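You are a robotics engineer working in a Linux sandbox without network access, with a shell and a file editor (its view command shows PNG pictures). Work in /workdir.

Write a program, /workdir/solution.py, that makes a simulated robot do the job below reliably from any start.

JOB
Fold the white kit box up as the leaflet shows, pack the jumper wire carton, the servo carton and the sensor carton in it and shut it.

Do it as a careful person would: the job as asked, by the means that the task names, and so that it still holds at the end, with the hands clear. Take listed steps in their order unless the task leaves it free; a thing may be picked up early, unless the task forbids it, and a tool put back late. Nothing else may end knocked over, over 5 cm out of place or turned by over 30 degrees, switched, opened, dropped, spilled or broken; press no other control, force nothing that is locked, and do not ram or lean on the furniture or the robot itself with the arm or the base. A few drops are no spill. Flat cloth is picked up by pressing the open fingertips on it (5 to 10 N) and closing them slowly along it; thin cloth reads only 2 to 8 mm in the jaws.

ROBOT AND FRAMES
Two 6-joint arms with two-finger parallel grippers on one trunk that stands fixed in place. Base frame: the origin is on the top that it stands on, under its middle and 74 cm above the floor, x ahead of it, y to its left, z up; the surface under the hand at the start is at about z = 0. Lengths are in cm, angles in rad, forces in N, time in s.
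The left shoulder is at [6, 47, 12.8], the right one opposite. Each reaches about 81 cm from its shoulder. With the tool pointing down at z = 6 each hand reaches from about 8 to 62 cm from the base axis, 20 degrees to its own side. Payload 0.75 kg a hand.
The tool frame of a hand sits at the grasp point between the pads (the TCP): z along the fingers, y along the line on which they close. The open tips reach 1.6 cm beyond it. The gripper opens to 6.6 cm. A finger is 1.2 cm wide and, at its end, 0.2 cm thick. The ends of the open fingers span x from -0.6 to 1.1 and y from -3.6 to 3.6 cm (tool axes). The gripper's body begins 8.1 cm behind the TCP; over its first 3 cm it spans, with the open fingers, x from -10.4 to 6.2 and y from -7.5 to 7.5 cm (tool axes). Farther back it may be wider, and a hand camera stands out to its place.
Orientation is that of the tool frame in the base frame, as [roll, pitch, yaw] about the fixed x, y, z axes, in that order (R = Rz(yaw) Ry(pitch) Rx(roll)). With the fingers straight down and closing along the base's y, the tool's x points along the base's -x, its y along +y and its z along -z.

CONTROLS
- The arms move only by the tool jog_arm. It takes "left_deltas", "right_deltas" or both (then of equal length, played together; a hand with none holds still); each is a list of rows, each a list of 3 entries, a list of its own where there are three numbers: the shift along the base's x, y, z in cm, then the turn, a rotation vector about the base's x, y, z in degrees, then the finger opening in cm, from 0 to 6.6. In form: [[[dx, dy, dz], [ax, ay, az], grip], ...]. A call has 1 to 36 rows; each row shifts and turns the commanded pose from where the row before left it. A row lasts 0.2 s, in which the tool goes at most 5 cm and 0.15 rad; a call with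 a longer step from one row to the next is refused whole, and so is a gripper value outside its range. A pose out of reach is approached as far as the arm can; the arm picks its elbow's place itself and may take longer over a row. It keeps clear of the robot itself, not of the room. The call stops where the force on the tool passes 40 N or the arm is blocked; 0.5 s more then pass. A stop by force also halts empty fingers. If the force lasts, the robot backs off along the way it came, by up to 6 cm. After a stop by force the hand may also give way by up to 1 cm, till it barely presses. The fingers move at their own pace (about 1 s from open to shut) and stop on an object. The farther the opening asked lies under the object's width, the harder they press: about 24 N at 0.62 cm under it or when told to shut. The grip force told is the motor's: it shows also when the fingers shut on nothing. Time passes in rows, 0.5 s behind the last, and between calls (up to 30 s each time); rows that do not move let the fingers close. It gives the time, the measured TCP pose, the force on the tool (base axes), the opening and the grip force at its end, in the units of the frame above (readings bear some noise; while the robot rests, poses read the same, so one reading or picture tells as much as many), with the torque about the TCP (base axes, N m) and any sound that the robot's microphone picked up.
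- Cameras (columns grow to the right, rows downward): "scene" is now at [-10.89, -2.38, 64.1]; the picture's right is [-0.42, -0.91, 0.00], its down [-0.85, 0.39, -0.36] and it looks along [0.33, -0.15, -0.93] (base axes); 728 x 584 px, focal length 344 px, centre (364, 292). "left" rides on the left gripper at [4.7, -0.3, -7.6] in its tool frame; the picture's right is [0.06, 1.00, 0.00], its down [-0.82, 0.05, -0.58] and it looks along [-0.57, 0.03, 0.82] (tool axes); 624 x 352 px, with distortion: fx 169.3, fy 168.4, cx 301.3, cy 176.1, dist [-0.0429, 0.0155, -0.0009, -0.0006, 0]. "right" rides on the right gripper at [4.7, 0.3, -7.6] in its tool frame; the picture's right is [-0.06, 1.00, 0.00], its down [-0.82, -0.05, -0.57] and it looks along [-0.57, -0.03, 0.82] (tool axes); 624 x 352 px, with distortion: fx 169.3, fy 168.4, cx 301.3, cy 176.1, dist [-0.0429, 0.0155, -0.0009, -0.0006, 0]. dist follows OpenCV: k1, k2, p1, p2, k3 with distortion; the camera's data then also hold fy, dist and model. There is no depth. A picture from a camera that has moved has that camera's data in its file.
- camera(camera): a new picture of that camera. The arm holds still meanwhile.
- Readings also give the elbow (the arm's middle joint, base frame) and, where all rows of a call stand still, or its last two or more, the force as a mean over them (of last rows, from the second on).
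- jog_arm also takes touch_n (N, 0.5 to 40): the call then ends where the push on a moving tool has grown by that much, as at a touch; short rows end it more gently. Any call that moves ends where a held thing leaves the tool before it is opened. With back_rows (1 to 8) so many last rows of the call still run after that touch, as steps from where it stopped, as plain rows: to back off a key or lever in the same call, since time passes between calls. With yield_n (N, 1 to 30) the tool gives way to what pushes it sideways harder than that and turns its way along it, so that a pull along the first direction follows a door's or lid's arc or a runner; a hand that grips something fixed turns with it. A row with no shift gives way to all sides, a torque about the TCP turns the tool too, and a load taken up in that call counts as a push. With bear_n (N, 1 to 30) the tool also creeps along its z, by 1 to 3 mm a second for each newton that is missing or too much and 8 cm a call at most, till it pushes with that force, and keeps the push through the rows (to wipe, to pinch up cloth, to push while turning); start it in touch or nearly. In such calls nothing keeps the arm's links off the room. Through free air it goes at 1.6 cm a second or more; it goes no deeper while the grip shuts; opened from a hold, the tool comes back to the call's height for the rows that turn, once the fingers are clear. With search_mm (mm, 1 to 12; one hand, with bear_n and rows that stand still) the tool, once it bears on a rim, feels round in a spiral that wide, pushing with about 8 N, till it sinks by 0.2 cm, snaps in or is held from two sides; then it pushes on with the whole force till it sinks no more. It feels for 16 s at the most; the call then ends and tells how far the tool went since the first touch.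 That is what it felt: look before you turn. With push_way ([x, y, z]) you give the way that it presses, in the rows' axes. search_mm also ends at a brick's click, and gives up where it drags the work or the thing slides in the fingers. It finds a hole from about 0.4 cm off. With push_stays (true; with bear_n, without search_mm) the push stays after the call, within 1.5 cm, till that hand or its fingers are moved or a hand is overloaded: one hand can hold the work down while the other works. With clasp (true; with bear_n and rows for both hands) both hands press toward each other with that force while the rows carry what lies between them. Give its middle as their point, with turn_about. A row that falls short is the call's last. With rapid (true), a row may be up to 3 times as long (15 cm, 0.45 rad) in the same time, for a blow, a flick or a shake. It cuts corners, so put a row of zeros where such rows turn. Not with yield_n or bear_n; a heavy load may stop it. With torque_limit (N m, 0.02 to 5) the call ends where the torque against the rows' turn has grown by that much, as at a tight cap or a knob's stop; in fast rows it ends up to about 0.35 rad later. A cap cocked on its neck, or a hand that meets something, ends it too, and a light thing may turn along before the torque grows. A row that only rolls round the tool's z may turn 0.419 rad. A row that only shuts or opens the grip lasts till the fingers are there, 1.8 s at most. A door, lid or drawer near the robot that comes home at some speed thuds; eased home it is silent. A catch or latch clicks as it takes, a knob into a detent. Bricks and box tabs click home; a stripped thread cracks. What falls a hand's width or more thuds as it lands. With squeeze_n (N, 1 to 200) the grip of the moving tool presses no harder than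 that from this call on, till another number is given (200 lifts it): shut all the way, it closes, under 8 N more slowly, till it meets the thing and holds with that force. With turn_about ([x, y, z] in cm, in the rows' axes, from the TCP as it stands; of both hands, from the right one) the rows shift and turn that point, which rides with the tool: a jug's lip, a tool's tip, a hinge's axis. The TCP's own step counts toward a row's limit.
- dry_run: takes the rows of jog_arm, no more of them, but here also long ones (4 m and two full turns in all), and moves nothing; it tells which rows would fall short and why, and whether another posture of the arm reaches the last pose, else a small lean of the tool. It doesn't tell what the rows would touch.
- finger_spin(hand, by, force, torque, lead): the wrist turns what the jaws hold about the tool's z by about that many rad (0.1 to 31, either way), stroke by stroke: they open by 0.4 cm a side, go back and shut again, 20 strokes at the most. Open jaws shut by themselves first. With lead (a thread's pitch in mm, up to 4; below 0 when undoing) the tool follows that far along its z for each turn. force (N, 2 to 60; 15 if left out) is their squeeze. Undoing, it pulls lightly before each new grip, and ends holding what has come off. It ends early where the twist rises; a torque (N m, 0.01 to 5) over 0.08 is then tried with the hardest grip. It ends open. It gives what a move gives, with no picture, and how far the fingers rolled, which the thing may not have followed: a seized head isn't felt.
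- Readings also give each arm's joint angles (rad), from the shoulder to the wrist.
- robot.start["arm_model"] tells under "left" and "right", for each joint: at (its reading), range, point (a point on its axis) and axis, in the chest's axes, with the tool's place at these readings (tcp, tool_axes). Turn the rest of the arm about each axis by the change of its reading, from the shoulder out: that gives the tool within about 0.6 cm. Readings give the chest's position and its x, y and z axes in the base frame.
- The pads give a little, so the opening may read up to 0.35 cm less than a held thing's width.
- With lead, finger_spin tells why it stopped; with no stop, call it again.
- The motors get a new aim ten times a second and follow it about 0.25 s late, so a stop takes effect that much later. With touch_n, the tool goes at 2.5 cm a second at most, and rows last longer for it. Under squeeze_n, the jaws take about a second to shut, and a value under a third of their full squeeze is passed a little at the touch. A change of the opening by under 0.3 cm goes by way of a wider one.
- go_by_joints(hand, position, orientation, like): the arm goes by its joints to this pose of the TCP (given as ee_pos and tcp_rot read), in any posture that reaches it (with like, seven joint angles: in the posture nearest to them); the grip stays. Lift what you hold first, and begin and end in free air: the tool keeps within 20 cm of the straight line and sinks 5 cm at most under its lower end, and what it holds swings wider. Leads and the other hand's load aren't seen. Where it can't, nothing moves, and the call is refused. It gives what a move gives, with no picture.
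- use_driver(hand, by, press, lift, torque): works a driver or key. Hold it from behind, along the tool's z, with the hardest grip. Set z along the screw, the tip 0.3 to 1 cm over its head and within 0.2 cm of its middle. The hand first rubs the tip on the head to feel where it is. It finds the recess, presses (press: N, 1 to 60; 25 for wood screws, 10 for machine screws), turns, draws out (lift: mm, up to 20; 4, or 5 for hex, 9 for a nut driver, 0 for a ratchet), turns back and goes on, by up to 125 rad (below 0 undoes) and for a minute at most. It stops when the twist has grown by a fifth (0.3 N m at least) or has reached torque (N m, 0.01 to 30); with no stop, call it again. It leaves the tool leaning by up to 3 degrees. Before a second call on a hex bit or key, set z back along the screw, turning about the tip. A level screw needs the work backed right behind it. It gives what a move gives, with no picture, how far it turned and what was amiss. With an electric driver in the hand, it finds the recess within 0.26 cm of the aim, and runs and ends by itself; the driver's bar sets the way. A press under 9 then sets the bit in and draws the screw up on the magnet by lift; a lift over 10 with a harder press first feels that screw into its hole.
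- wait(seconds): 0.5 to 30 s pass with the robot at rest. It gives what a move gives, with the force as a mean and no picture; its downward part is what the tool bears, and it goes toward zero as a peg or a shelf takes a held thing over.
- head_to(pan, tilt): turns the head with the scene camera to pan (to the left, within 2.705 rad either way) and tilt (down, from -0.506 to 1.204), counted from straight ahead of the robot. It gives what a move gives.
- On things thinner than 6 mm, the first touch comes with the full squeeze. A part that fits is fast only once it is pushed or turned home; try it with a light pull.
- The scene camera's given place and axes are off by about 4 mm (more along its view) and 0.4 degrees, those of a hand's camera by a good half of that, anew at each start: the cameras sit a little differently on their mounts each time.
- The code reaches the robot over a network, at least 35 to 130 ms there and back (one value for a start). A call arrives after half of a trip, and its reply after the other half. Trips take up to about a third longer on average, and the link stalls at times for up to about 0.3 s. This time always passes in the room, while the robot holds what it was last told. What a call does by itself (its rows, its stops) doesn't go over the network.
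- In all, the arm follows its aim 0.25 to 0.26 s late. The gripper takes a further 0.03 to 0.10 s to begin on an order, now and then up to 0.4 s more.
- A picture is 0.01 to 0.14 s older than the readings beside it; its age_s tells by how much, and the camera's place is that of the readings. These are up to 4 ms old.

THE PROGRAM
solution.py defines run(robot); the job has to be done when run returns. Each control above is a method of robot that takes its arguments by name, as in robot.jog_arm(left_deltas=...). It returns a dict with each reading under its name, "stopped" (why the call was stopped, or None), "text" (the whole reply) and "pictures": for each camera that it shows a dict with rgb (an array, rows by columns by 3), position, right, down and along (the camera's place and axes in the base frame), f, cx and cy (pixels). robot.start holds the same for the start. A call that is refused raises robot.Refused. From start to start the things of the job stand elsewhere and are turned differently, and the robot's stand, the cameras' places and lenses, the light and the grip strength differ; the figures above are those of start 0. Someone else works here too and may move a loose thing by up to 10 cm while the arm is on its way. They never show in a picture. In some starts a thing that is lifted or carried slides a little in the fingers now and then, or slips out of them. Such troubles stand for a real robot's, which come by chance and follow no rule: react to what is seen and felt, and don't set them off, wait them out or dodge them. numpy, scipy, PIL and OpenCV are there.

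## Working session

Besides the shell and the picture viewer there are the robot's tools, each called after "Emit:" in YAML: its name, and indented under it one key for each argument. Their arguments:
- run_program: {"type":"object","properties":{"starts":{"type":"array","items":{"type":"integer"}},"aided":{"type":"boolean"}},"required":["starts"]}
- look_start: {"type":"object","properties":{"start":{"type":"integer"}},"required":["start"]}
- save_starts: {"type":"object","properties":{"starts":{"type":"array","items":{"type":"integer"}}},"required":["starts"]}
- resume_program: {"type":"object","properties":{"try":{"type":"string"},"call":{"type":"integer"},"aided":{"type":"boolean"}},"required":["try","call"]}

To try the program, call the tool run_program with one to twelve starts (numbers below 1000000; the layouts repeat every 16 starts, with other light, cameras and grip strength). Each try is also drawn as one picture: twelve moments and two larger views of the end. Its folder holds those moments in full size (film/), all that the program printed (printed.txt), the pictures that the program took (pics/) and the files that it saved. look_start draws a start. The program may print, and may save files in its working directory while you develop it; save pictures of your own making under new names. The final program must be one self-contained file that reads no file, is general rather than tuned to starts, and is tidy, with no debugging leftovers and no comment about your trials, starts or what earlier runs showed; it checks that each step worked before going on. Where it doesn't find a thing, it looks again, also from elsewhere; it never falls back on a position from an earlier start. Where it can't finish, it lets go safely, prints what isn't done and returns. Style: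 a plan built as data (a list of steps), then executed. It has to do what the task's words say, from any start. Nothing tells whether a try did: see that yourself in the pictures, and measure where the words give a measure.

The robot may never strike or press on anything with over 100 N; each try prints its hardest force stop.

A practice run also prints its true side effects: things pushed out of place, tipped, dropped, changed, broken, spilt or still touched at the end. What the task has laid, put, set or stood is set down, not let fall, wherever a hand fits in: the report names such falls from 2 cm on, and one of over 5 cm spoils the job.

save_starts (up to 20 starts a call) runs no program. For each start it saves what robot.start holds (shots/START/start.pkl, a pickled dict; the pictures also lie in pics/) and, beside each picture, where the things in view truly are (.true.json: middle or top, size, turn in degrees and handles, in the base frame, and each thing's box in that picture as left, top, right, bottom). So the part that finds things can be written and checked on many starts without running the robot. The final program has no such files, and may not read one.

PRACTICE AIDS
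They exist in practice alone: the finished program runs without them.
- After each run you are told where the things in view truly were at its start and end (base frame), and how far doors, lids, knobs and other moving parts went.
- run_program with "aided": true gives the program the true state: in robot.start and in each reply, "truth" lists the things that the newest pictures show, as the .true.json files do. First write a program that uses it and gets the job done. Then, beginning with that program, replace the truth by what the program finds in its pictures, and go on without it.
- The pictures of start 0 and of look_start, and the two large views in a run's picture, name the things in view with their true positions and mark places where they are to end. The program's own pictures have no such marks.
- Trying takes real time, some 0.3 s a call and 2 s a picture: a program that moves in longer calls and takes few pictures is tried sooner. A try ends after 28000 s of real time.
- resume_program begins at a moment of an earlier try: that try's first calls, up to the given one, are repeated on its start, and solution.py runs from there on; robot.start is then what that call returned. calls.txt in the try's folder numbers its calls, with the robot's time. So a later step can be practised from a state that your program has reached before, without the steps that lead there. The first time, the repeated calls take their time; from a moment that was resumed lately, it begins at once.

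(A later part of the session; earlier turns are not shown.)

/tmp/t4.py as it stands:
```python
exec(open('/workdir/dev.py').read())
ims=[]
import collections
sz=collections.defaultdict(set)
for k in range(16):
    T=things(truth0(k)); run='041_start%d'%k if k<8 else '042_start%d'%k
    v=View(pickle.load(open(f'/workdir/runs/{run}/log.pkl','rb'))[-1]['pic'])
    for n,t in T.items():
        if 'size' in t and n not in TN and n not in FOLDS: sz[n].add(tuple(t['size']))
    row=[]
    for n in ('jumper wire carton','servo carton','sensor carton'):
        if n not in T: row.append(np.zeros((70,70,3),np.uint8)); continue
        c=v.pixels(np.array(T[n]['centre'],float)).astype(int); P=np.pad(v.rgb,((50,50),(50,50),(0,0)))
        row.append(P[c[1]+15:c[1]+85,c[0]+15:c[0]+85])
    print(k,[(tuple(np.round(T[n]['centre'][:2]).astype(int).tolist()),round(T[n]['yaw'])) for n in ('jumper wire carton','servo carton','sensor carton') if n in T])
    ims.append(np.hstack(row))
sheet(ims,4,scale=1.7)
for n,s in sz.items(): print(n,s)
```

```bash
cd /workdir; cat src/60_steps.py src/x_dev.py; cat mk last dev.py t4.py
```

```text
# ---------------------------------------------------------------- the steps

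def with_holders(site, ways, holders):
    """Each way of a working hand, joined with those poses of the other hand that hold the card and leave it room."""
    joined, panels = [], panel_solids(site.box)
    holders = [(hand, [pose], 2.7 + off_things(hand, pose, panels)) for hand, pose in holders]
    for way in ways:
        (worker, work), = way.poses.items()
        for k, (hand, held, free) in enumerate(holder for holder in holders if holder[0] != worker):
            room = min(between_hands({worker: pose, hand: held[0]}) for pose in work)
            joined.append(Way(**{**vars(way), "poses": {worker: work, hand: held}, "hand": worker,
                                 "worth": min(way.worth - 0.05 * k, room + 1, free)}))
    return joined


class Bend:
    """A panel is lifted off the table and bent over so far that it springs back to where it should stand."""

    LIFT = [2, 5, 10, 17, 25, 33, 41, 49]

    def __init__(self, part, s, crease, width, top, seconds):
        self.part, self.s, self.crease, self.width, self.top, self.seconds = part, s, crease, width, top, seconds
        self.out = s * X if s else Y

    def __str__(self):
        return "the " + {1: "far ", -1: "near ", 0: ""}[self.s] + self.part

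    def shapes(self, site):
        return [{site.name(self.part, self.s): angle} for angle in (12, 45, 90)]

    def axes(self, way, lean):
        along = way.along * (lean - 7)
        return slant(way.yaw, self.s * lean, along) if self.s else slant(way.yaw, 0, lean)

    def pose(self, site, way, degrees, beyond):
        """The pose that has the outer fingertip under the panel."""
        return site.pose(swing(way.hinge, self.out, degrees, self.width + beyond, 0.1), self.axes(way, way.lean), 3.0, self.out)

    def parts(self, site):
        ways = []
        for hand, offset, lean, flip in itertools.product((site.back, site.front), (0, 4), (26, 16), (0, 180)):
            end = site.end(hand)
            if self.s:
                v = (22.5 if self.part == "wing" else 0) + offset * end
                way = Way({}, hinge=vec(self.crease * self.s, v, HALF), yaw=90 * end + flip, along=0.6 * end, lean=lean)
                holders = [(other(hand), pressing(site, other(hand), (3.5 - self.crease) * self.s, v, tilt, -10 * self.s))
                           for tilt in (32, 44)]
            elif end > 0:
                way = Way({}, hinge=vec(offset, self.crease, HALF), yaw=180 + flip, along=0, lean=lean)
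                holders = [(site.front, pressing(site, site.front, offset, 18.5, tilt)) for tilt in (32, 44)]
            else:
                continue
            edges = [swing(way.hinge, self.out, angle, self.width + 0.6) for angle in (0, self.LIFT[-1])]
            work = [site.pose(edge, self.axes(way, 7), OPEN, self.out) for edge in edges]
            work += [self.pose(site, way, *at) for at in ((40, 1.5), (4, 1), (80, -0.9), (self.top, -0.9))]
            way.poses, way.worth = {hand: work}, AMPLE - offset / 40 - (26 - lean) / 30 - flip / 900
            ways += with_holders(site, [way], holders)
        return [ways]


class Ear:
    """An ear is pinched and turned about its crease."""

    TOP, SECONDS = 150, 20

    def __init__(self, s, end):
        self.s, self.end, self.part = s, end, "back ear" if end > 0 else "front ear"

    def __str__(self):
        return "the " + ("far " if self.s > 0 else "near ") + self.part

    def shapes(self, site):
        return []

    def pose(self, site, way, degrees, grip):
        ear = named(self.part, self.s)
        shape = Box(0, 0, 0, {named("side", self.s): 89, ear: degrees})
        axes = shape.frames[ear][0] @ frame(-self.s * X, -self.s * self.end * way.flip * Z)
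        return site.pose(shape.on(ear, (12.1 * self.s, 12.4 * self.end, 0)), axes, grip)

    def parts(self, site):
        ways = []
        for hand, flip in itertools.product(HANDS, (1, -1)):
            way = Way({}, AMPLE - 0.1 * (flip < 0) - 0.2 * (site.end(hand) != self.end), flip=flip)
            angles = np.linspace(site.fold(self.part, self.s), self.TOP, 7)
            way.poses = {hand: [self.pose(site, way, angle, 2.6) for angle in angles]}
            ways.append(way)
        spots = {site.front: [(-3 * self.s, -11.2, 32), (-3 * self.s, -17, 32), (-5 * self.s, -17, 44)],
                 site.back: [(-3 * self.s, 11.2, 20), (-3 * self.s, 18, 20), (-5 * self.s, 24, 32)]}
        return [with_holders(site, ways, [(hand, pressing(site, hand, *spot)) for hand in HANDS for spot in spots[hand]])]


class Front:
    """The front wall is raised, and the inner wall is rolled over the ears till its tabs click into the floor."""

    def __str__(self):
        return "the front"

    def shapes(self, site):
        return [{"front": 28, "top": 62, "inner": 14}, {"front": 4, "top": 13, "inner": 13}]

    def parts(self, site):
        ways = []
        for yaw in (0, 180):
            stops = [((0, -20, 0.1), 7, OPEN), ((0, -17, 9.5), 24, 3), ((0, -20.6, 0.7), 24, 3), ((0, -6, 7.5), 24, 3),
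                     ((0, -11, 2), 0, 4.2), ((0, -9, 1.4), -7, 1), ((0, -9, 1.4), 12, 1)]
            work = [site.pose(vec(*point), slant(yaw, 0, -lean), grip, -Y) for point, lean, grip in stops]
            ways.append(Way({site.front: work}, AMPLE - yaw / 900, yaw=yaw))
        return [with_holders(site, ways, [(site.back, pressing(site, site.back, 0, 5, lean)) for lean in (22, 33)])]


PLACES = {"jumper wire carton": (-3.3, 1.2), "servo carton": (3.2, 4.5), "sensor carton": (3.2, -2.0)}
CARRY = 8.0  # how high a carton is lifted


def grasp(lying, flip, lean, grip):
    """The pose that has the fingers on a carton's long sides."""
    axes = turn(Z, lying.yaw + flip) @ slant(0, lean)
    return Pose(lying.p + 0.7 * Z - axes @ TIP, axes, grip)


def carton_solid(name, lying):
    size = CARTONS[name].size
    return solid(lying.p, turn(Z, lying.yaw), [[-size / 2 * (1, 1, 0), size / 2 * (1, 1, 2)]])


class Pack:
    def __init__(self, name):
        self.name = name

    def __str__(self):
        return "the " + self.name

    def shapes(self, site):
        return []

    def parts(self, site):
        goal = Lying(site.at(vec(*PLACES[self.name], 2 * HALF)), site.box.yaw + 90)
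        return [[Way({site.front: [grasp(goal, end, 0, 5.5), lifted(grasp(goal, end, 0, 5.5), CARRY)]}) for end in (0, 180)]]


class Lid:
    def __str__(self):
        return "the lid"

    def shapes(self, site):
        return [{"back": back, "lid": lid} for back, lid in ((15, 0), (35, 0), (55, 0), (70, 10), (90, 15), (90, 40), (90, 65))]

    def pinch(self, site, yaw, back, grip):
        flap = site.fold("flap")
        shape = Box(0, 0, 0, {"back": back, "flap": flap})
        return site.pose(shape.on("flap", (0, 32.5, 0)), slant(yaw, 0, 90 - flap - back), grip)

    def poke(self, site, yaw, v, z):
        return site.pose(vec(0, v, z), slant(yaw, 0, 45))

    def cup(self, site, yaw, lid, flap, clear=0.0):
        shape = Box(0, 0, 0, {"back": 89, "lid": lid, "flap": flap})
        top, front = shape.on("lid", (0, 27.4, -0.35 - clear)), shape.on("flap", (0, 32.7, -0.2 - clear))
        across = top - front
        return site.pose((top + front) / 2, slant(yaw, 0, -math.degrees(math.atan2(across[2], across[1]))), norm(across))

    def parts(self, site):
        def ways(hand, yaws, poses):
            return [Way({hand: poses(yaw)}, AMPLE - 0.4 * k, yaw=yaw) for k, yaw in enumerate(yaws)]

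        return [ways(site.front, (90,), lambda yaw: [site.pose(vec(0, -7.5, 5.8), slant(yaw, 0, -42), 5)]),
                ways(site.back, (180, 0), lambda yaw: [self.pinch(site, yaw, back, 3) for back in (0, 18, 36, 54)]),
                ways(site.back, (-90,), lambda yaw: [self.poke(site, yaw, *at) for at in ((32, 2.2), (17.5, 11), (1, 9.7), (9.1, 3.8))]),
                ways(site.front, (180, 0), lambda yaw: [self.cup(site, yaw, *at) for at in ((60, 62), (67, 100), (74, 116))]
                     + [site.pose(vec(0, -6.5, 5.8), slant(yaw, 0, 8), 3.4)])]


PLAN = [
    [Bend("side", s, 9.15, 5.11, 152, 30) for s in (1, -1)],
    [Ear(s, end) for end in (1, -1) for s in (1, -1)],
    [Front()],
    *([Pack(name)] for name in CARTONS),
    [Bend("wing", s, 8.7, 4.05, 160, 25) for s in (1, -1)],
    [Bend("flap", 0, 30.04, 4.22, 122, 0.5)],
    [Lid()],
]

# ================= DEV ONLY
import pickle, copy, os, traceback
np.set_printoptions(precision=2, suppress=True, linewidth=200)
_out = open("out.txt", "w")
_print = print
def print(*a): _print(*a, file=_out, flush=True)
TN={'front wall':'front','wall top':'top','inner wall':'inner','back wall':'back','lid flap':'flap','right lid wing':'right wing','left lid wing':'left wing'}
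SHORT={'front':'F','top':'T','inner':'I','back':'B','lid':'L','flap':'P','right side':'S+','left side':'S-','right front ear':'fe+','left front ear':'fe-','right back ear':'be+','left back ear':'be-','right wing':'W+','left wing':'W-'}
class Dev([c for c in list(globals().values()) if isinstance(c, type) and issubclass(c, Rig)][-1]):
    feed = False
    def __init__(s, robot):
        s.robot = robot; s.log = []; s.hist = []; s.true = {}; s.things = {}; s.tilt = 0
        t = robot.start["time_s"]
        if t > 1:
            H = pickle.load(open("/workdir/state.pkl", "rb")); k = min(range(len(H)), key=lambda i: abs(H[i][0] - t) - 1e-6 * i)
            s.hist = H[:k + 1]; print("resumed", H[k][0], t); s.restore(H[k][1]); s.reply = robot.start; s.resumed = True
        else:
            super().__init__(robot); s.resumed = False
        s.note(robot.start)
    def dump(s):
        d = {k: v for k, v in s.__dict__.items() if k not in ("robot", "log", "hist", "reply", "arms", "belief")}
        d["arms"] = {h: {**a.__dict__, "aim": tuple(a.aim)} for h, a in s.arms.items()}; d["belief"] = s.belief.__dict__
        def plain(v):
            if isinstance(v, tuple) and hasattr(v, "_fields"): return ("NT", type(v).__name__, [plain(x) for x in v])
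            if isinstance(v, dict): return {k: plain(x) for k, x in v.items()}
            if isinstance(v, list): return [plain(x) for x in v]
            return v
        return copy.deepcopy(plain(d))
    def restore(s, d):
        def rich(v):
            if isinstance(v, tuple) and len(v) == 3 and isinstance(v[0], str) and v[0] == "NT": return globals()[v[1]](*[rich(x) for x in v[2]])
            if isinstance(v, dict): return {k: rich(x) for k, x in v.items()}
            if isinstance(v, list): return [rich(x) for x in v]
            return v
        d = rich(copy.deepcopy(d)); s.arms = {}
        for h, a in d.pop("arms").items():
            s.arms[h] = Arm.__new__(Arm); s.arms[h].__dict__.update(a); s.arms[h].aim = Pose(*a["aim"]); s.arms[h].__dict__.setdefault("known", True)
        s.belief = Belief.__new__(Belief); s.belief.__dict__.update(d.pop("belief")); s.__dict__.update(d)
    def mark(s): s.hist.append((s.reply["time_s"], s.dump()))
    def note(s, r):
        for t in r.get("truth", []):
            k = t["name"].replace("white kit box ", ""); k = TN.get(k, k)
            if k == "white kit box": s.true.update(x=t["centre"][0], y=t["centre"][1], yaw=t["yaw"]); s.tilt = t["tilt"]; s.bz = t["centre"][2]
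            elif k in FOLDS: s.true[k] = t["now"]
            else: s.things[k] = t
    def sync(s):
        """take the truth as a measurement"""
        B = s.belief
        for k, v in s.true.items():
            i = B.KEYS.index(k); e = v - B.x[i]
            if k == "yaw":
                e = (e + 180) % 360 - 180
                if abs(e) > 0.7: B.expect(k, B.x[i] + e, 0.4)
            elif k in "xy":
                last = getattr(s, "last" + k, None)
                if last is None: B.expect(k, v, 0.05)
                elif v != last: B.x[i] += v - last; B.P[i, i] += 0.04 ** 2
                setattr(s, "last" + k, v)
            else: B.expect(k, v, 0.3)
    def call(s, control, **a):
        r = super().call(control, **a); s.note(r); s.calls = getattr(s, "calls", 0) + 1
        if s.feed: s.sync()
        extra = [l for l in r.get("text", "").split("\n") if not l.startswith(("time_s", "left_", "right_", "chest", "head", "left joints", "right joints", "stops so far"))]
        if extra and control != "camera": print("   !", r.get("time_s"), [e[:150] for e in extra])
        if control == "camera":
            cam = a["camera"]
            s.log.append(dict(cam=cam, pic=r["pictures"][cam], r={k: v for k, v in s.reply.items() if k not in ("pictures", "truth", "text")}, true=dict(s.true), things=dict(s.things), x=s.belief.x.copy(), P=s.belief.P.copy(), mounts=s.belief.mounts, tag=getattr(s, "tag", "")))
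        return r
    def bear(s, *a): super().bear(*a); s.mark()
    def move(s, *a, **k):
        ok = super().move(*a, **k); s.mark(); return ok
    def look(s, cam):
        S = super().look(cam); s.log[-1].update(x1=s.belief.x.copy(), uv=S.uv, good=S.good); s.mark(); return S
    def show(s, tag, *hs, finger=None):
        txt = ""; b = s.site; T = s.true; old = getattr(s, "shown", {})
        for h in hs:
            P = s.pose(h); pt = tip_of(P) + (0 if finger is None else s.arms[h].gap / 2 * P.R[:, 1] * np.sign(P.R[:, 1] @ b.R @ finger)); txt += f" |{h[0]} {b.own(pt).round(2)} F={(s.arms[h].force @ b.R).round().astype(int)} g={s.arms[h].gap:.1f}"
        print(f"#{getattr(s,'calls',0)} {s.reply['time_s']:.0f}s {tag} ({T.get('x')},{T.get('y')},{T.get('yaw')},t{s.tilt})", " ".join(f"{SHORT[k]}={v:.1f}" for k, v in T.items() if k in FOLDS and abs(v - old.get(k, 0)) > 1.2), txt)
        s.shown = {k: (v if abs(v - old.get(k, 0)) > 1.2 else old.get(k, 0)) for k, v in T.items()}
    def save(s):
        pickle.dump(s.log, open("log.pkl", "wb")); pickle.dump(s.hist, open("state.pkl", "wb"))
def run(robot):
    A = Dev(robot)
    try: experiment(A)
    except Exception: print("\n".join(l for l in traceback.format_exc().split("\n") if "~~" not in l and "^^" not in l)[-600:])
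    A.save()
def begin(A):
    A.feed = True; A.call("head_to", pan=0, tilt=1.2)
    for h in HANDS: A.anchor(h)
    A.move({h: [Pose(vec(20, -33 * SIDE[h], 20), slant(180), OPEN)] for h in HANDS}); A.look("scene")
def rooms(A, tag, h, poses):
    o = other(h); print("   room", tag, "hands %.1f trunk %.1f spare %.2f" % (min(between_hands({h: p, o: A.pose(o)}) for p in poses), min(off_trunk(h, p) for p in poses), min(spare(h, p) for p in poses)))
#!/bin/bash
cd /workdir; cat src/[0-9][0-9]_*.py src/x_dev.py exp/$1.py > solution.py; python3 -m py_compile solution.py
#!/bin/bash
n=$(ls /workdir/runs | tail -1 | cut -c1-3)
for d in /workdir/runs/${n}_*; do echo "== $d"; cp $d/state.pkl /workdir/state.pkl 2>/dev/null; cut -c1-230 $d/out.txt; done
import pickle,sys,glob,json,time
for f in sorted(glob.glob('/workdir/src/[0-9][0-9]_*.py')): exec(open(f).read())
np.set_printoptions(precision=2,suppress=True,linewidth=200)
TN={'front wall':'front','wall top':'top','inner wall':'inner','back wall':'back','lid flap':'flap','right lid wing':'right wing','left lid wing':'left wing'}
def things(truth): return {t['name'].replace('white kit box ',''):t for t in truth}
def true_state(truth,st=None):
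    T=things(truth); st=dict(st or {})
    if 'white kit box' in T:
        b=T['white kit box']; st.update(x=b['centre'][0],y=b['centre'][1],yaw=b['yaw'])
    for k,t in T.items():
        if TN.get(k,k) in FOLDS: st[TN.get(k,k)]=t['now']
    return st
def sheet(ims,cols,name='pics/a.png',scale=1):
    h=max(i.shape[0] for i in ims); w=max(i.shape[1] for i in ims); rows=-(-len(ims)//cols)
    S=np.zeros((h*rows,w*cols,3),np.uint8)
    for k,i in enumerate(ims): S[k//cols*h:k//cols*h+i.shape[0],k%cols*w:k%cols*w+i.shape[1]]=i
    cv2.imwrite('/workdir/'+name,cv2.resize(S,None,fx=scale,fy=scale,interpolation=cv2.INTER_AREA if scale<1 else cv2.INTER_CUBIC)[...,::-1])
def load(run,f='log.pkl'): return pickle.load(open(glob.glob(f'/workdir/runs/{run}*')[0]+'/'+f,'rb'))
def start(s): return pickle.load(open(f'/workdir/shots/{s}/start.pkl','rb'))
def truth0(s): return json.load(open(f'/workdir/shots/{s}/pics/000_scene.true.json'))['things']
def draw(s):
    im=s.view.rgb.copy()
    for p,g in zip(s.uv,s.good): cv2.circle(im,tuple(int(round(a)) for a in p),1,(0,255,0) if g else (255,0,0),-1)
    return im
from dev import *
rooms=pickle.load(open('rooms.pkl','rb'))
def after(step,site):
    if isinstance(step,Bend):
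        f={site.name(step.part,step.s):{'side':93,'wing':100,'flap':63}[step.part]}
        if step.part=='side': f.update({site.name(e,step.s):-40 for e in('front ear','back ear')})
        return f
    if isinstance(step,Ear): return {site.name(step.part,step.s):90}
    if isinstance(step,Front): return dict(front=90,top=90,inner=90)
    return {}
def sim(k):
    c,yaw,L,table,H=rooms[k]; room=Room(table,H); box=Box(*c[:2],yaw); cartons={n:Lying(*l) for n,l in L.items()}; out=f'{k} ({c[0]:.0f},{c[1]:.0f},{yaw:.0f})'; t0=time.time()
    for group in PLAN:
        left=list(group)
        while left:
            site=Site(box); P=Places(site,room,cartons); _,need,i=P.best([Need(st,site) for st in left]); st=need.step; legs=P.route(i); m=P.shifts.moves[i]
            sh=Shifts(box.centre,m); ways=need.ways(room,sh); way=ways[0]; r=need.room(room,sh)[0]; rmax=0
            allm=np.vstack([mv for _,mv in legs]+[m])
            hit=[n for n,l in cartons.items() if min(gaps(P.points,Shifts(box.centre,allm),n,l).min(),gaps(need.ground(ways),sh,n,l)[0])<1.5]
            for n in hit+[getattr(st,'name','')]: cartons.pop(n,None)
            box=Box(*(box.centre[:2]+m[:2]),box.yaw+m[2],{**box.folds,**after(st,site)}); left.remove(st)
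            w=''.join(x[0] for x in str(st).split()[1:])+(':'+'FL'[way.hand==site.back] if hasattr(way,'hand') else '')
            out+=' '+(f"[{''.join('p' if c.pinched else str(len(c.poses)) for c,_ in legs)}>{box.centre[0]:.0f},{box.centre[1]*site.mirror:.0f},{((box.yaw+90)%180-90)*site.mirror:.0f}]" if legs else '')+('*'*len(hit))+w+(f'={r:.1f}'+(f'/{rmax:.1f}' if rmax>r+.3 else '') if r<2 else '')
    return out+f' {time.time()-t0:.0f}s'
if __name__=="__main__":
    import multiprocessing as mp
    for o in mp.Pool(2).imap(sim,[int(a) for a in sys.argv[1:]] or range(16)): print(o,flush=True)
```

```bash
cd /workdir; cat old7/60_fold.py old7/70_pack.py old7/75_lid.py; ls old7 exp
```

```text
# ---------------------------------------------------------------- folding

class Folder(Hands):
    """The moves that fold the box."""

    def fingertip(self, hand, way=None):
        """Where the fingertips are at the box: their middle, or the tip of the finger on that side."""
        pose, site = self.pose(hand), self.site
        across = pose.R[:, 1] * (0 if way is None else np.sign(pose.R[:, 1] @ site.R @ way))
        return site.own(tip_of(pose) + self.arms[hand].gap / 2 * across)

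    def hold(self, hand, spots, work, force=18):
        """Holds the card down with the fingertips on one of the spots, leaving the other hand room for its work."""
        site, things = self.site, self.obstacles + panel_solids(self.box)
        way, best = -1 if hand == site.front else 1, (-99, None)
        for (u, v), lean_v, lean_u, yaw in itertools.product(spots, (22, 33, 10), (0, -14, 14), (90, 60, 120, 20, 160)):
            axes = slant(yaw * way, lean_u, lean_v * way)
            pose = site.pose(vec(u, v, 2 * HALF + sole(axes)), axes)
            least = min(1 + 20 * spare(hand, pose), off_trunk(hand, pose), 1 + off_things(hand, pose, things))
            for busy in work:
                if least > best[0]:
                    least = min(least, between_hands({hand: pose, other(hand): busy}))
            best = max(best, (least, pose), key=lambda pair: pair[0])
            if best[0] > 2.5:
                break
        print("   hold room %.1f" % best[0], site.own(tip_of(best[1])))  # DEV
        if best[0] < 0.8:
            raise Trouble("the card can't be held down")
        self.press(hand, best[1], force)

    def scoop(self, hand, edge, pushes, out, axes):
        """Lifts a flat panel so that it stays ajar: a fingertip on the table presses against its edge, till the card
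        gives way a little, and takes it along the given places of the edge, pushing as told at each."""
        def pose(point):
            return self.site.pose(point + (sole(axes) - HALF) * Z, axes, OPEN, out)

        start = pose(edge[0] + 0.55 * out)
        self.travel(hand, lifted(start, 2))
        self.look(hand)
        self.stroke(hand, *[pose(edge[0] + 0.55 * out)] * 2, step=0.7, push=-3 * Z)
        self.belief.touch(self.arms[hand], self.pose(hand).R.T @ (self.site.at(self.fingertip(hand, out)) - self.pose(hand).p), sole(axes) - 0.05)
        self.trail = [self.fingertip(hand, out) - edge[0]]
        way = self.site.R @ out
        self.stroke(hand, *[pose(edge[0] - 0.1 * out)] * 3, push=-8 * way - 1.5 * Z)
        for _ in range(4):
            depth = (self.fingertip(hand, out) - edge[0]) @ out
            self.trail.append(round(depth, 2))
            if depth < -0.2 or max(norm(arm.force) for arm in self.arms.values()) > 27:
                break
            self.bear(hand, -3.5 * way)
        depth = (self.fingertip(hand, out) - edge[0]) @ out
        self.show("pressed " + " ".join(map(str, self.trail)), hand, other(hand), finger=out)
        self.stroke(hand, *[pose(point + depth * out) for point in edge[1:]], push=pushes @ self.site.R.T, step=1.2)
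        self.show("arc", hand, finger=out)
        self.stroke(hand, pose(edge[-1] + 1.3 * unit(edge[-1] - edge[0] + 6 * out)), step=0.7)

    def bend(self, hand, name, hinge, out, width, axes, top, seconds):
        """Raises a flat panel, reaches under it and holds it bent over."""
        def pose(degrees, radius):
            return self.site.pose(swing(hinge, out, degrees, radius, 0.1), axes(26), 3.0, out)

        def reached():
            tip = self.fingertip(hand, out) - hinge
            return math.degrees(math.atan2(tip[2], tip @ out)) + 1.6

        angles = [2, 5, 10, 17, 25, 33, 41, 49]
        for _ in range(6):
            self.scoop(hand, [swing(hinge, out, a, width) for a in [0] + angles],
                       np.array([(8 - 0.07 * a) * (hinge - swing(hinge, out, 0.5 * a, 1)) for a in angles]), out, axes(7))
            self.stroke(hand, pose(40, width + 1.5), pose(20, width + 1.2), pose(4, width + 1), step=1.5)
            self.stroke(hand, *[pose(a, width - 0.9) for a in np.linspace(4, top, 20)])
            self.show("over %.1f" % reached(), hand, finger=out)
            if self.box.folds[name] > 60:
                break
            self.lift(hand)
        else:
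            raise Trouble(f"the edge of the {name} can't be caught")
        for _ in range(4):
            if reached() > top - 1.5 or max(norm(arm.force) for arm in self.arms.values()) > 31:
                break
            self.bear(hand, 3.5 * self.site.R @ (swing(hinge, out, top + 90, 1) - hinge))
            self.show("bear %.1f" % reached(), hand, finger=out)
        self.call("wait", seconds=seconds)
        back = 0.45 * top
        self.stroke(hand, *[pose(a, width - 0.9) for a in np.linspace(top - 10, back, 6)], pose(back, width + 1.5), step=2)
        self.show("off")

    def fold_side(self, s, top=152):
        site = self.site
        axes = slant(-90, -10 * s, -32)
        self.press(site.front, site.pose(vec(-5.8 * s, 0, 2 * HALF + sole(axes)), axes), 18)
        hinge = vec(9.15 * s, self.fingertip(site.front)[1], HALF)
        self.bend(site.back, site.name("side", s), hinge, s * X, 5.11, lambda lean: slant(90, s * lean, 0.6 * (lean - 7)), top, 30)
        self.park(site.back)
        self.lift(site.front, 5)

    def fold_ear(self, hand, s, end, top, seconds):
        """Pinches an ear and turns it about its crease."""
        side, ear = named("side", s), named("back ear" if end > 0 else "front ear", s)

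        def pose(degrees, grip):
            shape = Box(0, 0, 0, {side: 89, ear: degrees})
            axes = shape.frames[ear][0] @ frame(-s * X, -s * end * Z)
            return self.site.pose(shape.on(ear, (12.1 * s, 12.4 * end, 0)), axes, grip)

        start = self.site.fold("back ear" if end > 0 else "front ear", s)
        spots = [(-3 * s, -6), (0, -6)] if end > 0 else [(0, 4), (0, 6)]
        self.hold(other(hand), spots, [pose(a, 2.6) for a in np.linspace(start, top, 8)])
        self.travel(hand, lifted(pose(start, 3.4), 4))
        self.look(hand)
        self.stroke(hand, pose(start, 3.4), *[pose(start, 0)] * 5); self.show("pinched", hand)
        self.stroke(hand, *[pose(a, 0) for a in np.linspace(start + 10, top, 18)], step=1.2)
        self.look(hand); self.show("top", hand)
        self.call("wait", seconds=seconds)
        self.stroke(hand, *[pose(a, 0) for a in np.linspace(top - 10, 90, 6)], *[pose(90, 2.6)] * 3, lifted(pose(90, 2.6), 4), step=1.2)
        self.look(hand); self.show("off")

    def shift(self, hand, s, v, x, y, yaw):
        """Takes the box by a standing side to another place on the table."""
        def pose(site, grip):
            shape = Box(0, 0, 0, {named("side", s): 90})
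            axes = shape.frames[named("side", s)][0] @ frame(-s * X, -s * end * Z)
            return site.pose(shape.on(named("side", s), (12.1 * s, v, 0)), axes, grip)

        end, goal = -1 if hand == self.site.front else 1, Site(Box(x, y, yaw))
        self.travel(hand, lifted(pose(self.site, 2.6), 4))
        self.look(hand)
        self.stroke(hand, pose(self.site, 2.6), *[pose(self.site, 0)] * 4)
        self.stroke(hand, pose(goal, 0), *[pose(goal, 2.6)] * 3, lifted(pose(goal, 2.6), 4))

    def on_front(self, wall, top, inner, along, under=0.2):
        """The point on the inner wall's outer face, so far from its crease."""
        return Box(0, 0, 0, {"front": wall, "top": top, "inner": inner}).on("inner", (self.middle, -14.45 - along, -under))

    def raise_front(self):
        """The finger lets the wall lift early, so that the crease under the top strip gives way before the other."""
        def pose(point, lean=24, grip=3.0):
            return self.site.pose(point, slant(0, 0, -lean), grip, -Y)

        hand, self.middle = self.site.front, 0
        self.hold(self.site.back, [(0, 4)], [pose(vec(0, -8.9, 2.5), 0, 1), pose(self.on_front(92, 75, 20, 3.9))])
        self.middle = self.fingertip(self.site.back)[0]
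        lift = [(0, 0, 0), (0, 1, 1), (0, 2.5, 2.5), (0, 5, 5), (1, 9, 9), (4, 13, 13), (9, 20, 14), (15, 32, 14), (22, 48, 14), (28, 62, 14)]
        edge = [self.on_front(*state, 4.95, 0) for state in lift]
        states = [(0, 5, 2), (8, 14, 4), (20, 22, 8), (41, 34, 12), (60, 48, 14), (76, 62, 14), (86, 72, 14)]
        for _ in range(3):
            self.scoop(hand, edge, np.outer([8, 8, 8, 7, 5, 4, 4, 4, 4], Y), -Y, slant(0, 0, -7))
            self.stroke(hand, *[pose(vec(self.middle, v, z)) for v, z in ((-17, 9.5), (-20.5, 5.5), (-20.6, 0.7))], step=2)
            self.show("ajar")
            self.stroke(hand, *[pose(self.on_front(*state, 3.8)) for state in states]); self.show("over", hand, finger=-Y)
            if self.box.folds["front"] > 40:
                break
            self.lift(hand)
        self.call("wait", seconds=3)
        self.stroke(hand, *[pose(self.on_front(*state, 3.8)) for state in states[:1:-1]], step=1.5)
        self.lift(hand, 4)
        self.show("off")

    def roll_front(self):
        """One finger backs the front wall while the other turns the inner wall in; a pinch then sends the tabs home."""
        def pose(wall, top, inner, along, lean):
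            shape = Box(0, 0, 0, {"front": wall, "top": top, "inner": inner})
            tip = shape.on("inner", (self.middle, -14.45 - along, -0.2))
            gap = np.clip((tip[1] + 9.3) / math.cos(lean * DEG), 1.2, 5) if wall > 80 else 4.4
            return self.site.pose(tip, slant(0, 0, -lean), gap, Y)

        hand, folds = self.site.front, self.box.folds
        wall, top, inner = (folds[name] for name in ("front", "top", "inner"))
        self.travel(hand, pose(wall - 16, top - 10, inner, 4, 25))
        for state in ((wall, top, inner, 4, 25), (70, 55, 12, 4, 25), (86, 80, 15, 3.8, 25), (86, 95, 25, 3.5, 25), (86, 95, 48, 3.2, 17), (86, 92, 62, 3.2, 6)):
            self.stroke(hand, pose(*state), step=0.6); self.show(str(np.round(state)), hand, finger=Y)
        self.lift(self.site.back); self.park(self.site.back)
        low = lambda grip, z=1.4, lean=0: self.site.pose(vec(self.middle, -9.0 + max(grip, 1.4) / 2, z), slant(0, 0, lean), grip)
        self.stroke(hand, *[low(4.2, 2.8)] * 3, *[low(4.2, lean=5)] * 2); self.show("low", hand)
        self.stroke(hand, *[low(g, lean=5) for g in (3.4, 2.6, 1.8, 1.0, 0, 0)]); self.show("shut", hand)
        for lean in (-4, -12, -3, 7, -12, 7):
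            self.stroke(hand, *[low(0, lean=lean)] * 2); self.show(f"rock {lean}", hand)
            if self.box.folds["top"] > 85 and self.box.folds["inner"] > 85: break
        self.stroke(hand, *[low(3.0)] * 4); self.show("open")
        self.lift(hand, 6)

# ---------------------------------------------------------------- packing

PLACES = {"jumper wire carton": (-3.3, 1.2), "servo carton": (3.2, 4.5), "sensor carton": (3.2, -2.0)}
CARRY = 8.0  # how high a carton is lifted


def grasp(lying, flip, lean, grip):
    """The pose that has the fingers on a carton's long sides."""
    axes = turn(Z, lying.yaw + flip) @ slant(0, lean)
    return Pose(lying.p + 0.7 * Z - axes @ TIP, axes, grip)


def carton_solid(name, lying):
    size = CARTONS[name].size
    return solid(lying.p, turn(Z, lying.yaw), [[-size / 2 * (1, 1, 0), size / 2 * (1, 1, 2)]])


class Packer(Folder):
    """The moves that bring the cartons into the box."""

    def place_of(self, name):
        return Lying(self.site.at(vec(*PLACES[name], 2 * HALF)), self.box.yaw + 90)

    def ways_to_carry(self, name, source, goal):
        """Hand, grasp and turn for taking a carton from one place to another, with the room that they leave."""
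        width, things = CARTONS[name].size[1], self.obstacles + panel_solids(self.box)
        for lean, hand, flip, end in itertools.product((0, 15, -15, 28, -28), HANDS, (0, 180), (0, 180)):
            poses = [grasp(source, flip, lean, OPEN), grasp(goal, end, lean, width + 1)]
            poses += [lifted(pose, CARRY) for pose in poses]
            room = min(min(1 + 10 * spare(hand, pose), off_trunk(hand, pose)) for pose in poses)
            if room > 0.5:
                yield min(room, 3, *(1.5 + off_things(hand, pose, things) for pose in poses)) - abs(lean) / 40, hand, flip, end, lean

    def spot(self, camera, name, base=0.0):
        return find_carton(self.look(camera).view, name, base)

    def pack(self, name):
        width = CARTONS[name].size[1]
        lying = self.spot("scene", name)
        room, hand, flip, end, lean = max(self.ways_to_carry(name, lying, self.place_of(name)))
        print("  way", room, hand, flip, end, lean, lying)  # DEV
        self.travel(hand, lifted(grasp(lying, flip, lean, OPEN), 6))
        near = self.spot(hand, name)
        print("  near", near, self.things[name]["centre"], self.things[name]["yaw"])  # DEV
        lying = near._replace(yaw=lying.yaw + (near.yaw - lying.yaw + 90) % 180 - 90)
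        self.stroke(hand, *[lifted(grasp(lying, flip, lean, OPEN), z) for z in (3, 0)], *[grasp(lying, flip, lean, 0)] * 4, step=1.5)
        self.show("gripped", hand)
        self.load = name
        self.stroke(hand, lifted(grasp(lying, flip, lean, 0), CARRY), step=2)
        self.travel(hand, lifted(grasp(self.place_of(name), end, lean, 0), CARRY))
        self.look(hand); self.show("above", hand)
        goal = self.place_of(name)
        self.stroke(hand, *[lifted(grasp(goal, end, lean, 0), z) for z in (5, 0, 0)], step=1.5, push=-2 * Z)
        self.show("down", hand)
        self.load = None
        self.stroke(hand, *[grasp(goal, end, lean, width + 1)] * 3, lifted(grasp(goal, end, lean, width + 1), CARRY), step=2)
        there = self.spot(hand, name, 2 * HALF)
        print("  there", there and self.site.own(there.p), self.site.own(vec(*self.things[name]["centre"])), self.things[name]["yaw"])  # DEV
        self.park(hand)

# ---------------------------------------------------------------- the lid

class Shutter(Packer):
    """The moves that fold and shut the lid."""

    def tow(self, x, y, yaw):
        """Takes the box by its locked front to another place on the table."""
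        def pose(site, grip):
            return site.pose(vec(0, -8.3, 2.8), slant(0), grip)

        hand, goal = self.site.front, Site(Box(x, y, yaw))
        self.travel(hand, lifted(pose(self.site, 3), 4))
        self.look(hand)
        self.stroke(hand, pose(self.site, 3), *[pose(self.site, 0)] * 4); self.show("pinched", hand)
        self.stroke(hand, pose(goal, 0), *[pose(goal, 3)] * 3, lifted(pose(goal, 3), 4))

    def fold_wing(self, s, top=160):
        site = self.site
        axes = slant(-90, -10 * s, -32)
        self.press(site.front, site.pose(vec(-5 * s, 22.5, 2 * HALF + sole(axes)), axes), 18)
        hinge = vec(8.7 * s, self.fingertip(site.front)[1], HALF)
        self.bend(site.back, site.name("wing", s), hinge, s * X, 4.05, lambda lean: slant(90, s * lean, 0.6 * (lean - 7)), top, 25)
        self.park(site.back)
        self.lift(site.front, 8)

    def fold_flap(self, top=122):
        site = self.site
        axes = slant(-90, 0, -32)
        self.press(site.front, site.pose(vec(0, 18.5, 2 * HALF + sole(axes)), axes), 18)
        hinge = vec(self.fingertip(site.front)[0], 30.04, HALF)
        self.bend(site.back, "flap", hinge, Y, 4.22, lambda lean: slant(180, 0, lean), top, 0.5)
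        self.lift(site.back, 5)
        self.lift(site.front, 8)

    def on_lid(self, back, lid, along, under=0.0):
        """The point on the lid's outer face, so far from its crease."""
        return Box(0, 0, 0, {"back": back, "lid": lid}).on("lid", (0, 13.74 + along, -HALF - under))

    def raise_lid(self):
        """Lifts the lid by its flap, so that it stays ajar."""
        site, rest = self.site, self.site.fold("flap")
        hand = site.back

        def pinch(back, grip, flap, lid=0):
            shape = Box(0, 0, 0, {"back": back, "lid": lid, "flap": flap})
            return self.site.pose(shape.on("flap", (0, 32.5, 0)), slant(180, 0, 90 - flap - back - lid), grip)

        axes = slant(90, 0, -42)
        self.travel(site.front, lifted(site.pose(vec(0, -7.5, 5.4 + sole(axes)), axes, 5), 2))
        self.look(site.front)
        self.press(site.front, self.site.pose(vec(0, -7.5, 5.4 + sole(axes)), axes, 5), 18); self.show("held", site.front)
        self.travel(hand, lifted(pinch(0, 3, rest), 4))
        self.look(hand)
        self.stroke(hand, pinch(0, 3, rest), *[pinch(0, 0, rest)] * 4); self.show("pinched", hand)
        self.stroke(hand, *[pinch(a, 0, rest) for a in np.linspace(4, 54, 12)], step=1.5); self.look("scene"); self.show("back", hand, site.front)
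        self.call("wait", seconds=5)
        self.stroke(hand, *[pinch(a, 0, rest) for a in (45, 36, 27, 20)], *[pinch(20, 3, rest)] * 3, step=1.5)
        pose = pinch(20, 3, rest)
        self.stroke(hand, pose._replace(p=pose.p - 4 * pose.R[:, 2])); self.look("scene"); self.show("let go", hand)

    def shut_lid(self):
        hand, lifter = self.site.back, self.site.front

        def poke(v, z):
            return self.site.pose(vec(0, v, z), slant(-90, 0, 45))

        def cup(lid, flap, clear=0.0):
            shape = Box(0, 0, 0, {"back": 89, "lid": lid, "flap": flap})
            top, front = shape.on("lid", (0, 27.4, -0.35 - clear)), shape.on("flap", (0, 32.7, -0.2 - clear))
            across = top - front
            return self.site.pose((top + front) / 2, slant(180, 0, -math.degrees(math.atan2(across[2], across[1]))), norm(across))

        self.travel(hand, poke(32.5, 5))
        self.look(hand)
        self.stroke(hand, poke(32, 2.2), poke(28.3, 2)); self.show("below", hand)
        for v, z in ((23.5, 7), (17.5, 11), (13, 13), (9, 14), (5.8, 13.6), (7.3, 8.8), (5, 8.5), (2.5, 9), (1, 9.7)):
            self.stroke(hand, poke(v, z), step=0.8); self.look("scene"); self.show(f"{v} {z}", hand, lifter)
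        front = self.pose(lifter)
        self.stroke(lifter, *[front._replace(p=front.p + self.site.R @ way) for way in (vec(0, -1, 1.2), vec(0, -7, 3), vec(0, -8, 12))], step=2)
        self.look("scene"); self.show("free", hand)
        self.stroke(lifter, *sweep(lifter, self.pose(lifter), lifted(cup(60, 62, 0.5), 3)), step=3)
        self.look(lifter)
        self.stroke(lifter, cup(60, 62, 0.5), cup(64, 64)); self.look("scene"); self.show("cupped", lifter)
        self.stroke(hand, poke(3, 12), poke(12, 9), poke(11.5, 3.8), poke(9.1, 3.8), step=1.5); self.look("scene"); self.show("backed", hand)
        for state in ((65, 80), (67, 100), (69, 116), (74, 116)):
            self.stroke(lifter, cup(*state), step=0.5); self.look("scene"); self.show(str(state), lifter, hand)
        self.press_lid()

    def press_lid(self):
        hand, lifter = self.site.back, self.site.front
        poke = lambda v, z: self.site.pose(vec(0, v, z), slant(-90, 0, 45))
        press = lambda lid, lean, grip=3.4: self.site.pose(self.on_lid(89, lid, 13.66, 0.2), slant(180, 0, lean), grip, Y)
        self.stroke(lifter, press(76, -42), step=0.6); self.look("scene"); self.show("76", lifter)
        self.stroke(lifter, press(78, -25), press(80, -8), step=0.6); self.look("scene"); self.show("rolled", lifter)
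        self.stroke(lifter, press(85, 5), step=0.6); self.look("scene"); self.show("85", lifter)
        self.stroke(lifter, press(90, 8), step=0.6); self.look("scene"); self.show("90", lifter)
        self.bear(lifter, -5 * Z); self.look("scene"); self.show("press", hand, lifter)
        self.call("wait", seconds=10); self.look("scene"); print(self.true)
        self.lift(lifter, 1); self.look("scene"); self.show("up1", lifter)
        self.lift(lifter, 2); self.look("scene"); self.show("up2", lifter)
        self.lift(lifter, 6); self.look("scene"); self.show("up", lifter)
        self.stroke(hand, poke(13, 5)); self.look("scene"); self.show("unbacked")
        self.park(hand); self.park(lifter)
        for _ in range(2):
            self.call("wait", seconds=15); self.look("scene"); print(self.true)
exp:
d1.py
e1.py
e10.py
e11.py
e12.py
e13.py
e14.py
e15.py
e16.py
e17.py
e18.py
e19.py
e2.py
e20.py
e21.py
e22.py
e23.py
e24.py
e3.py
e4.py
e5.py
e6.py
e7.py
e8.py
e9.py

old7:
60_fold.py
70_pack.py
75_lid.py
```

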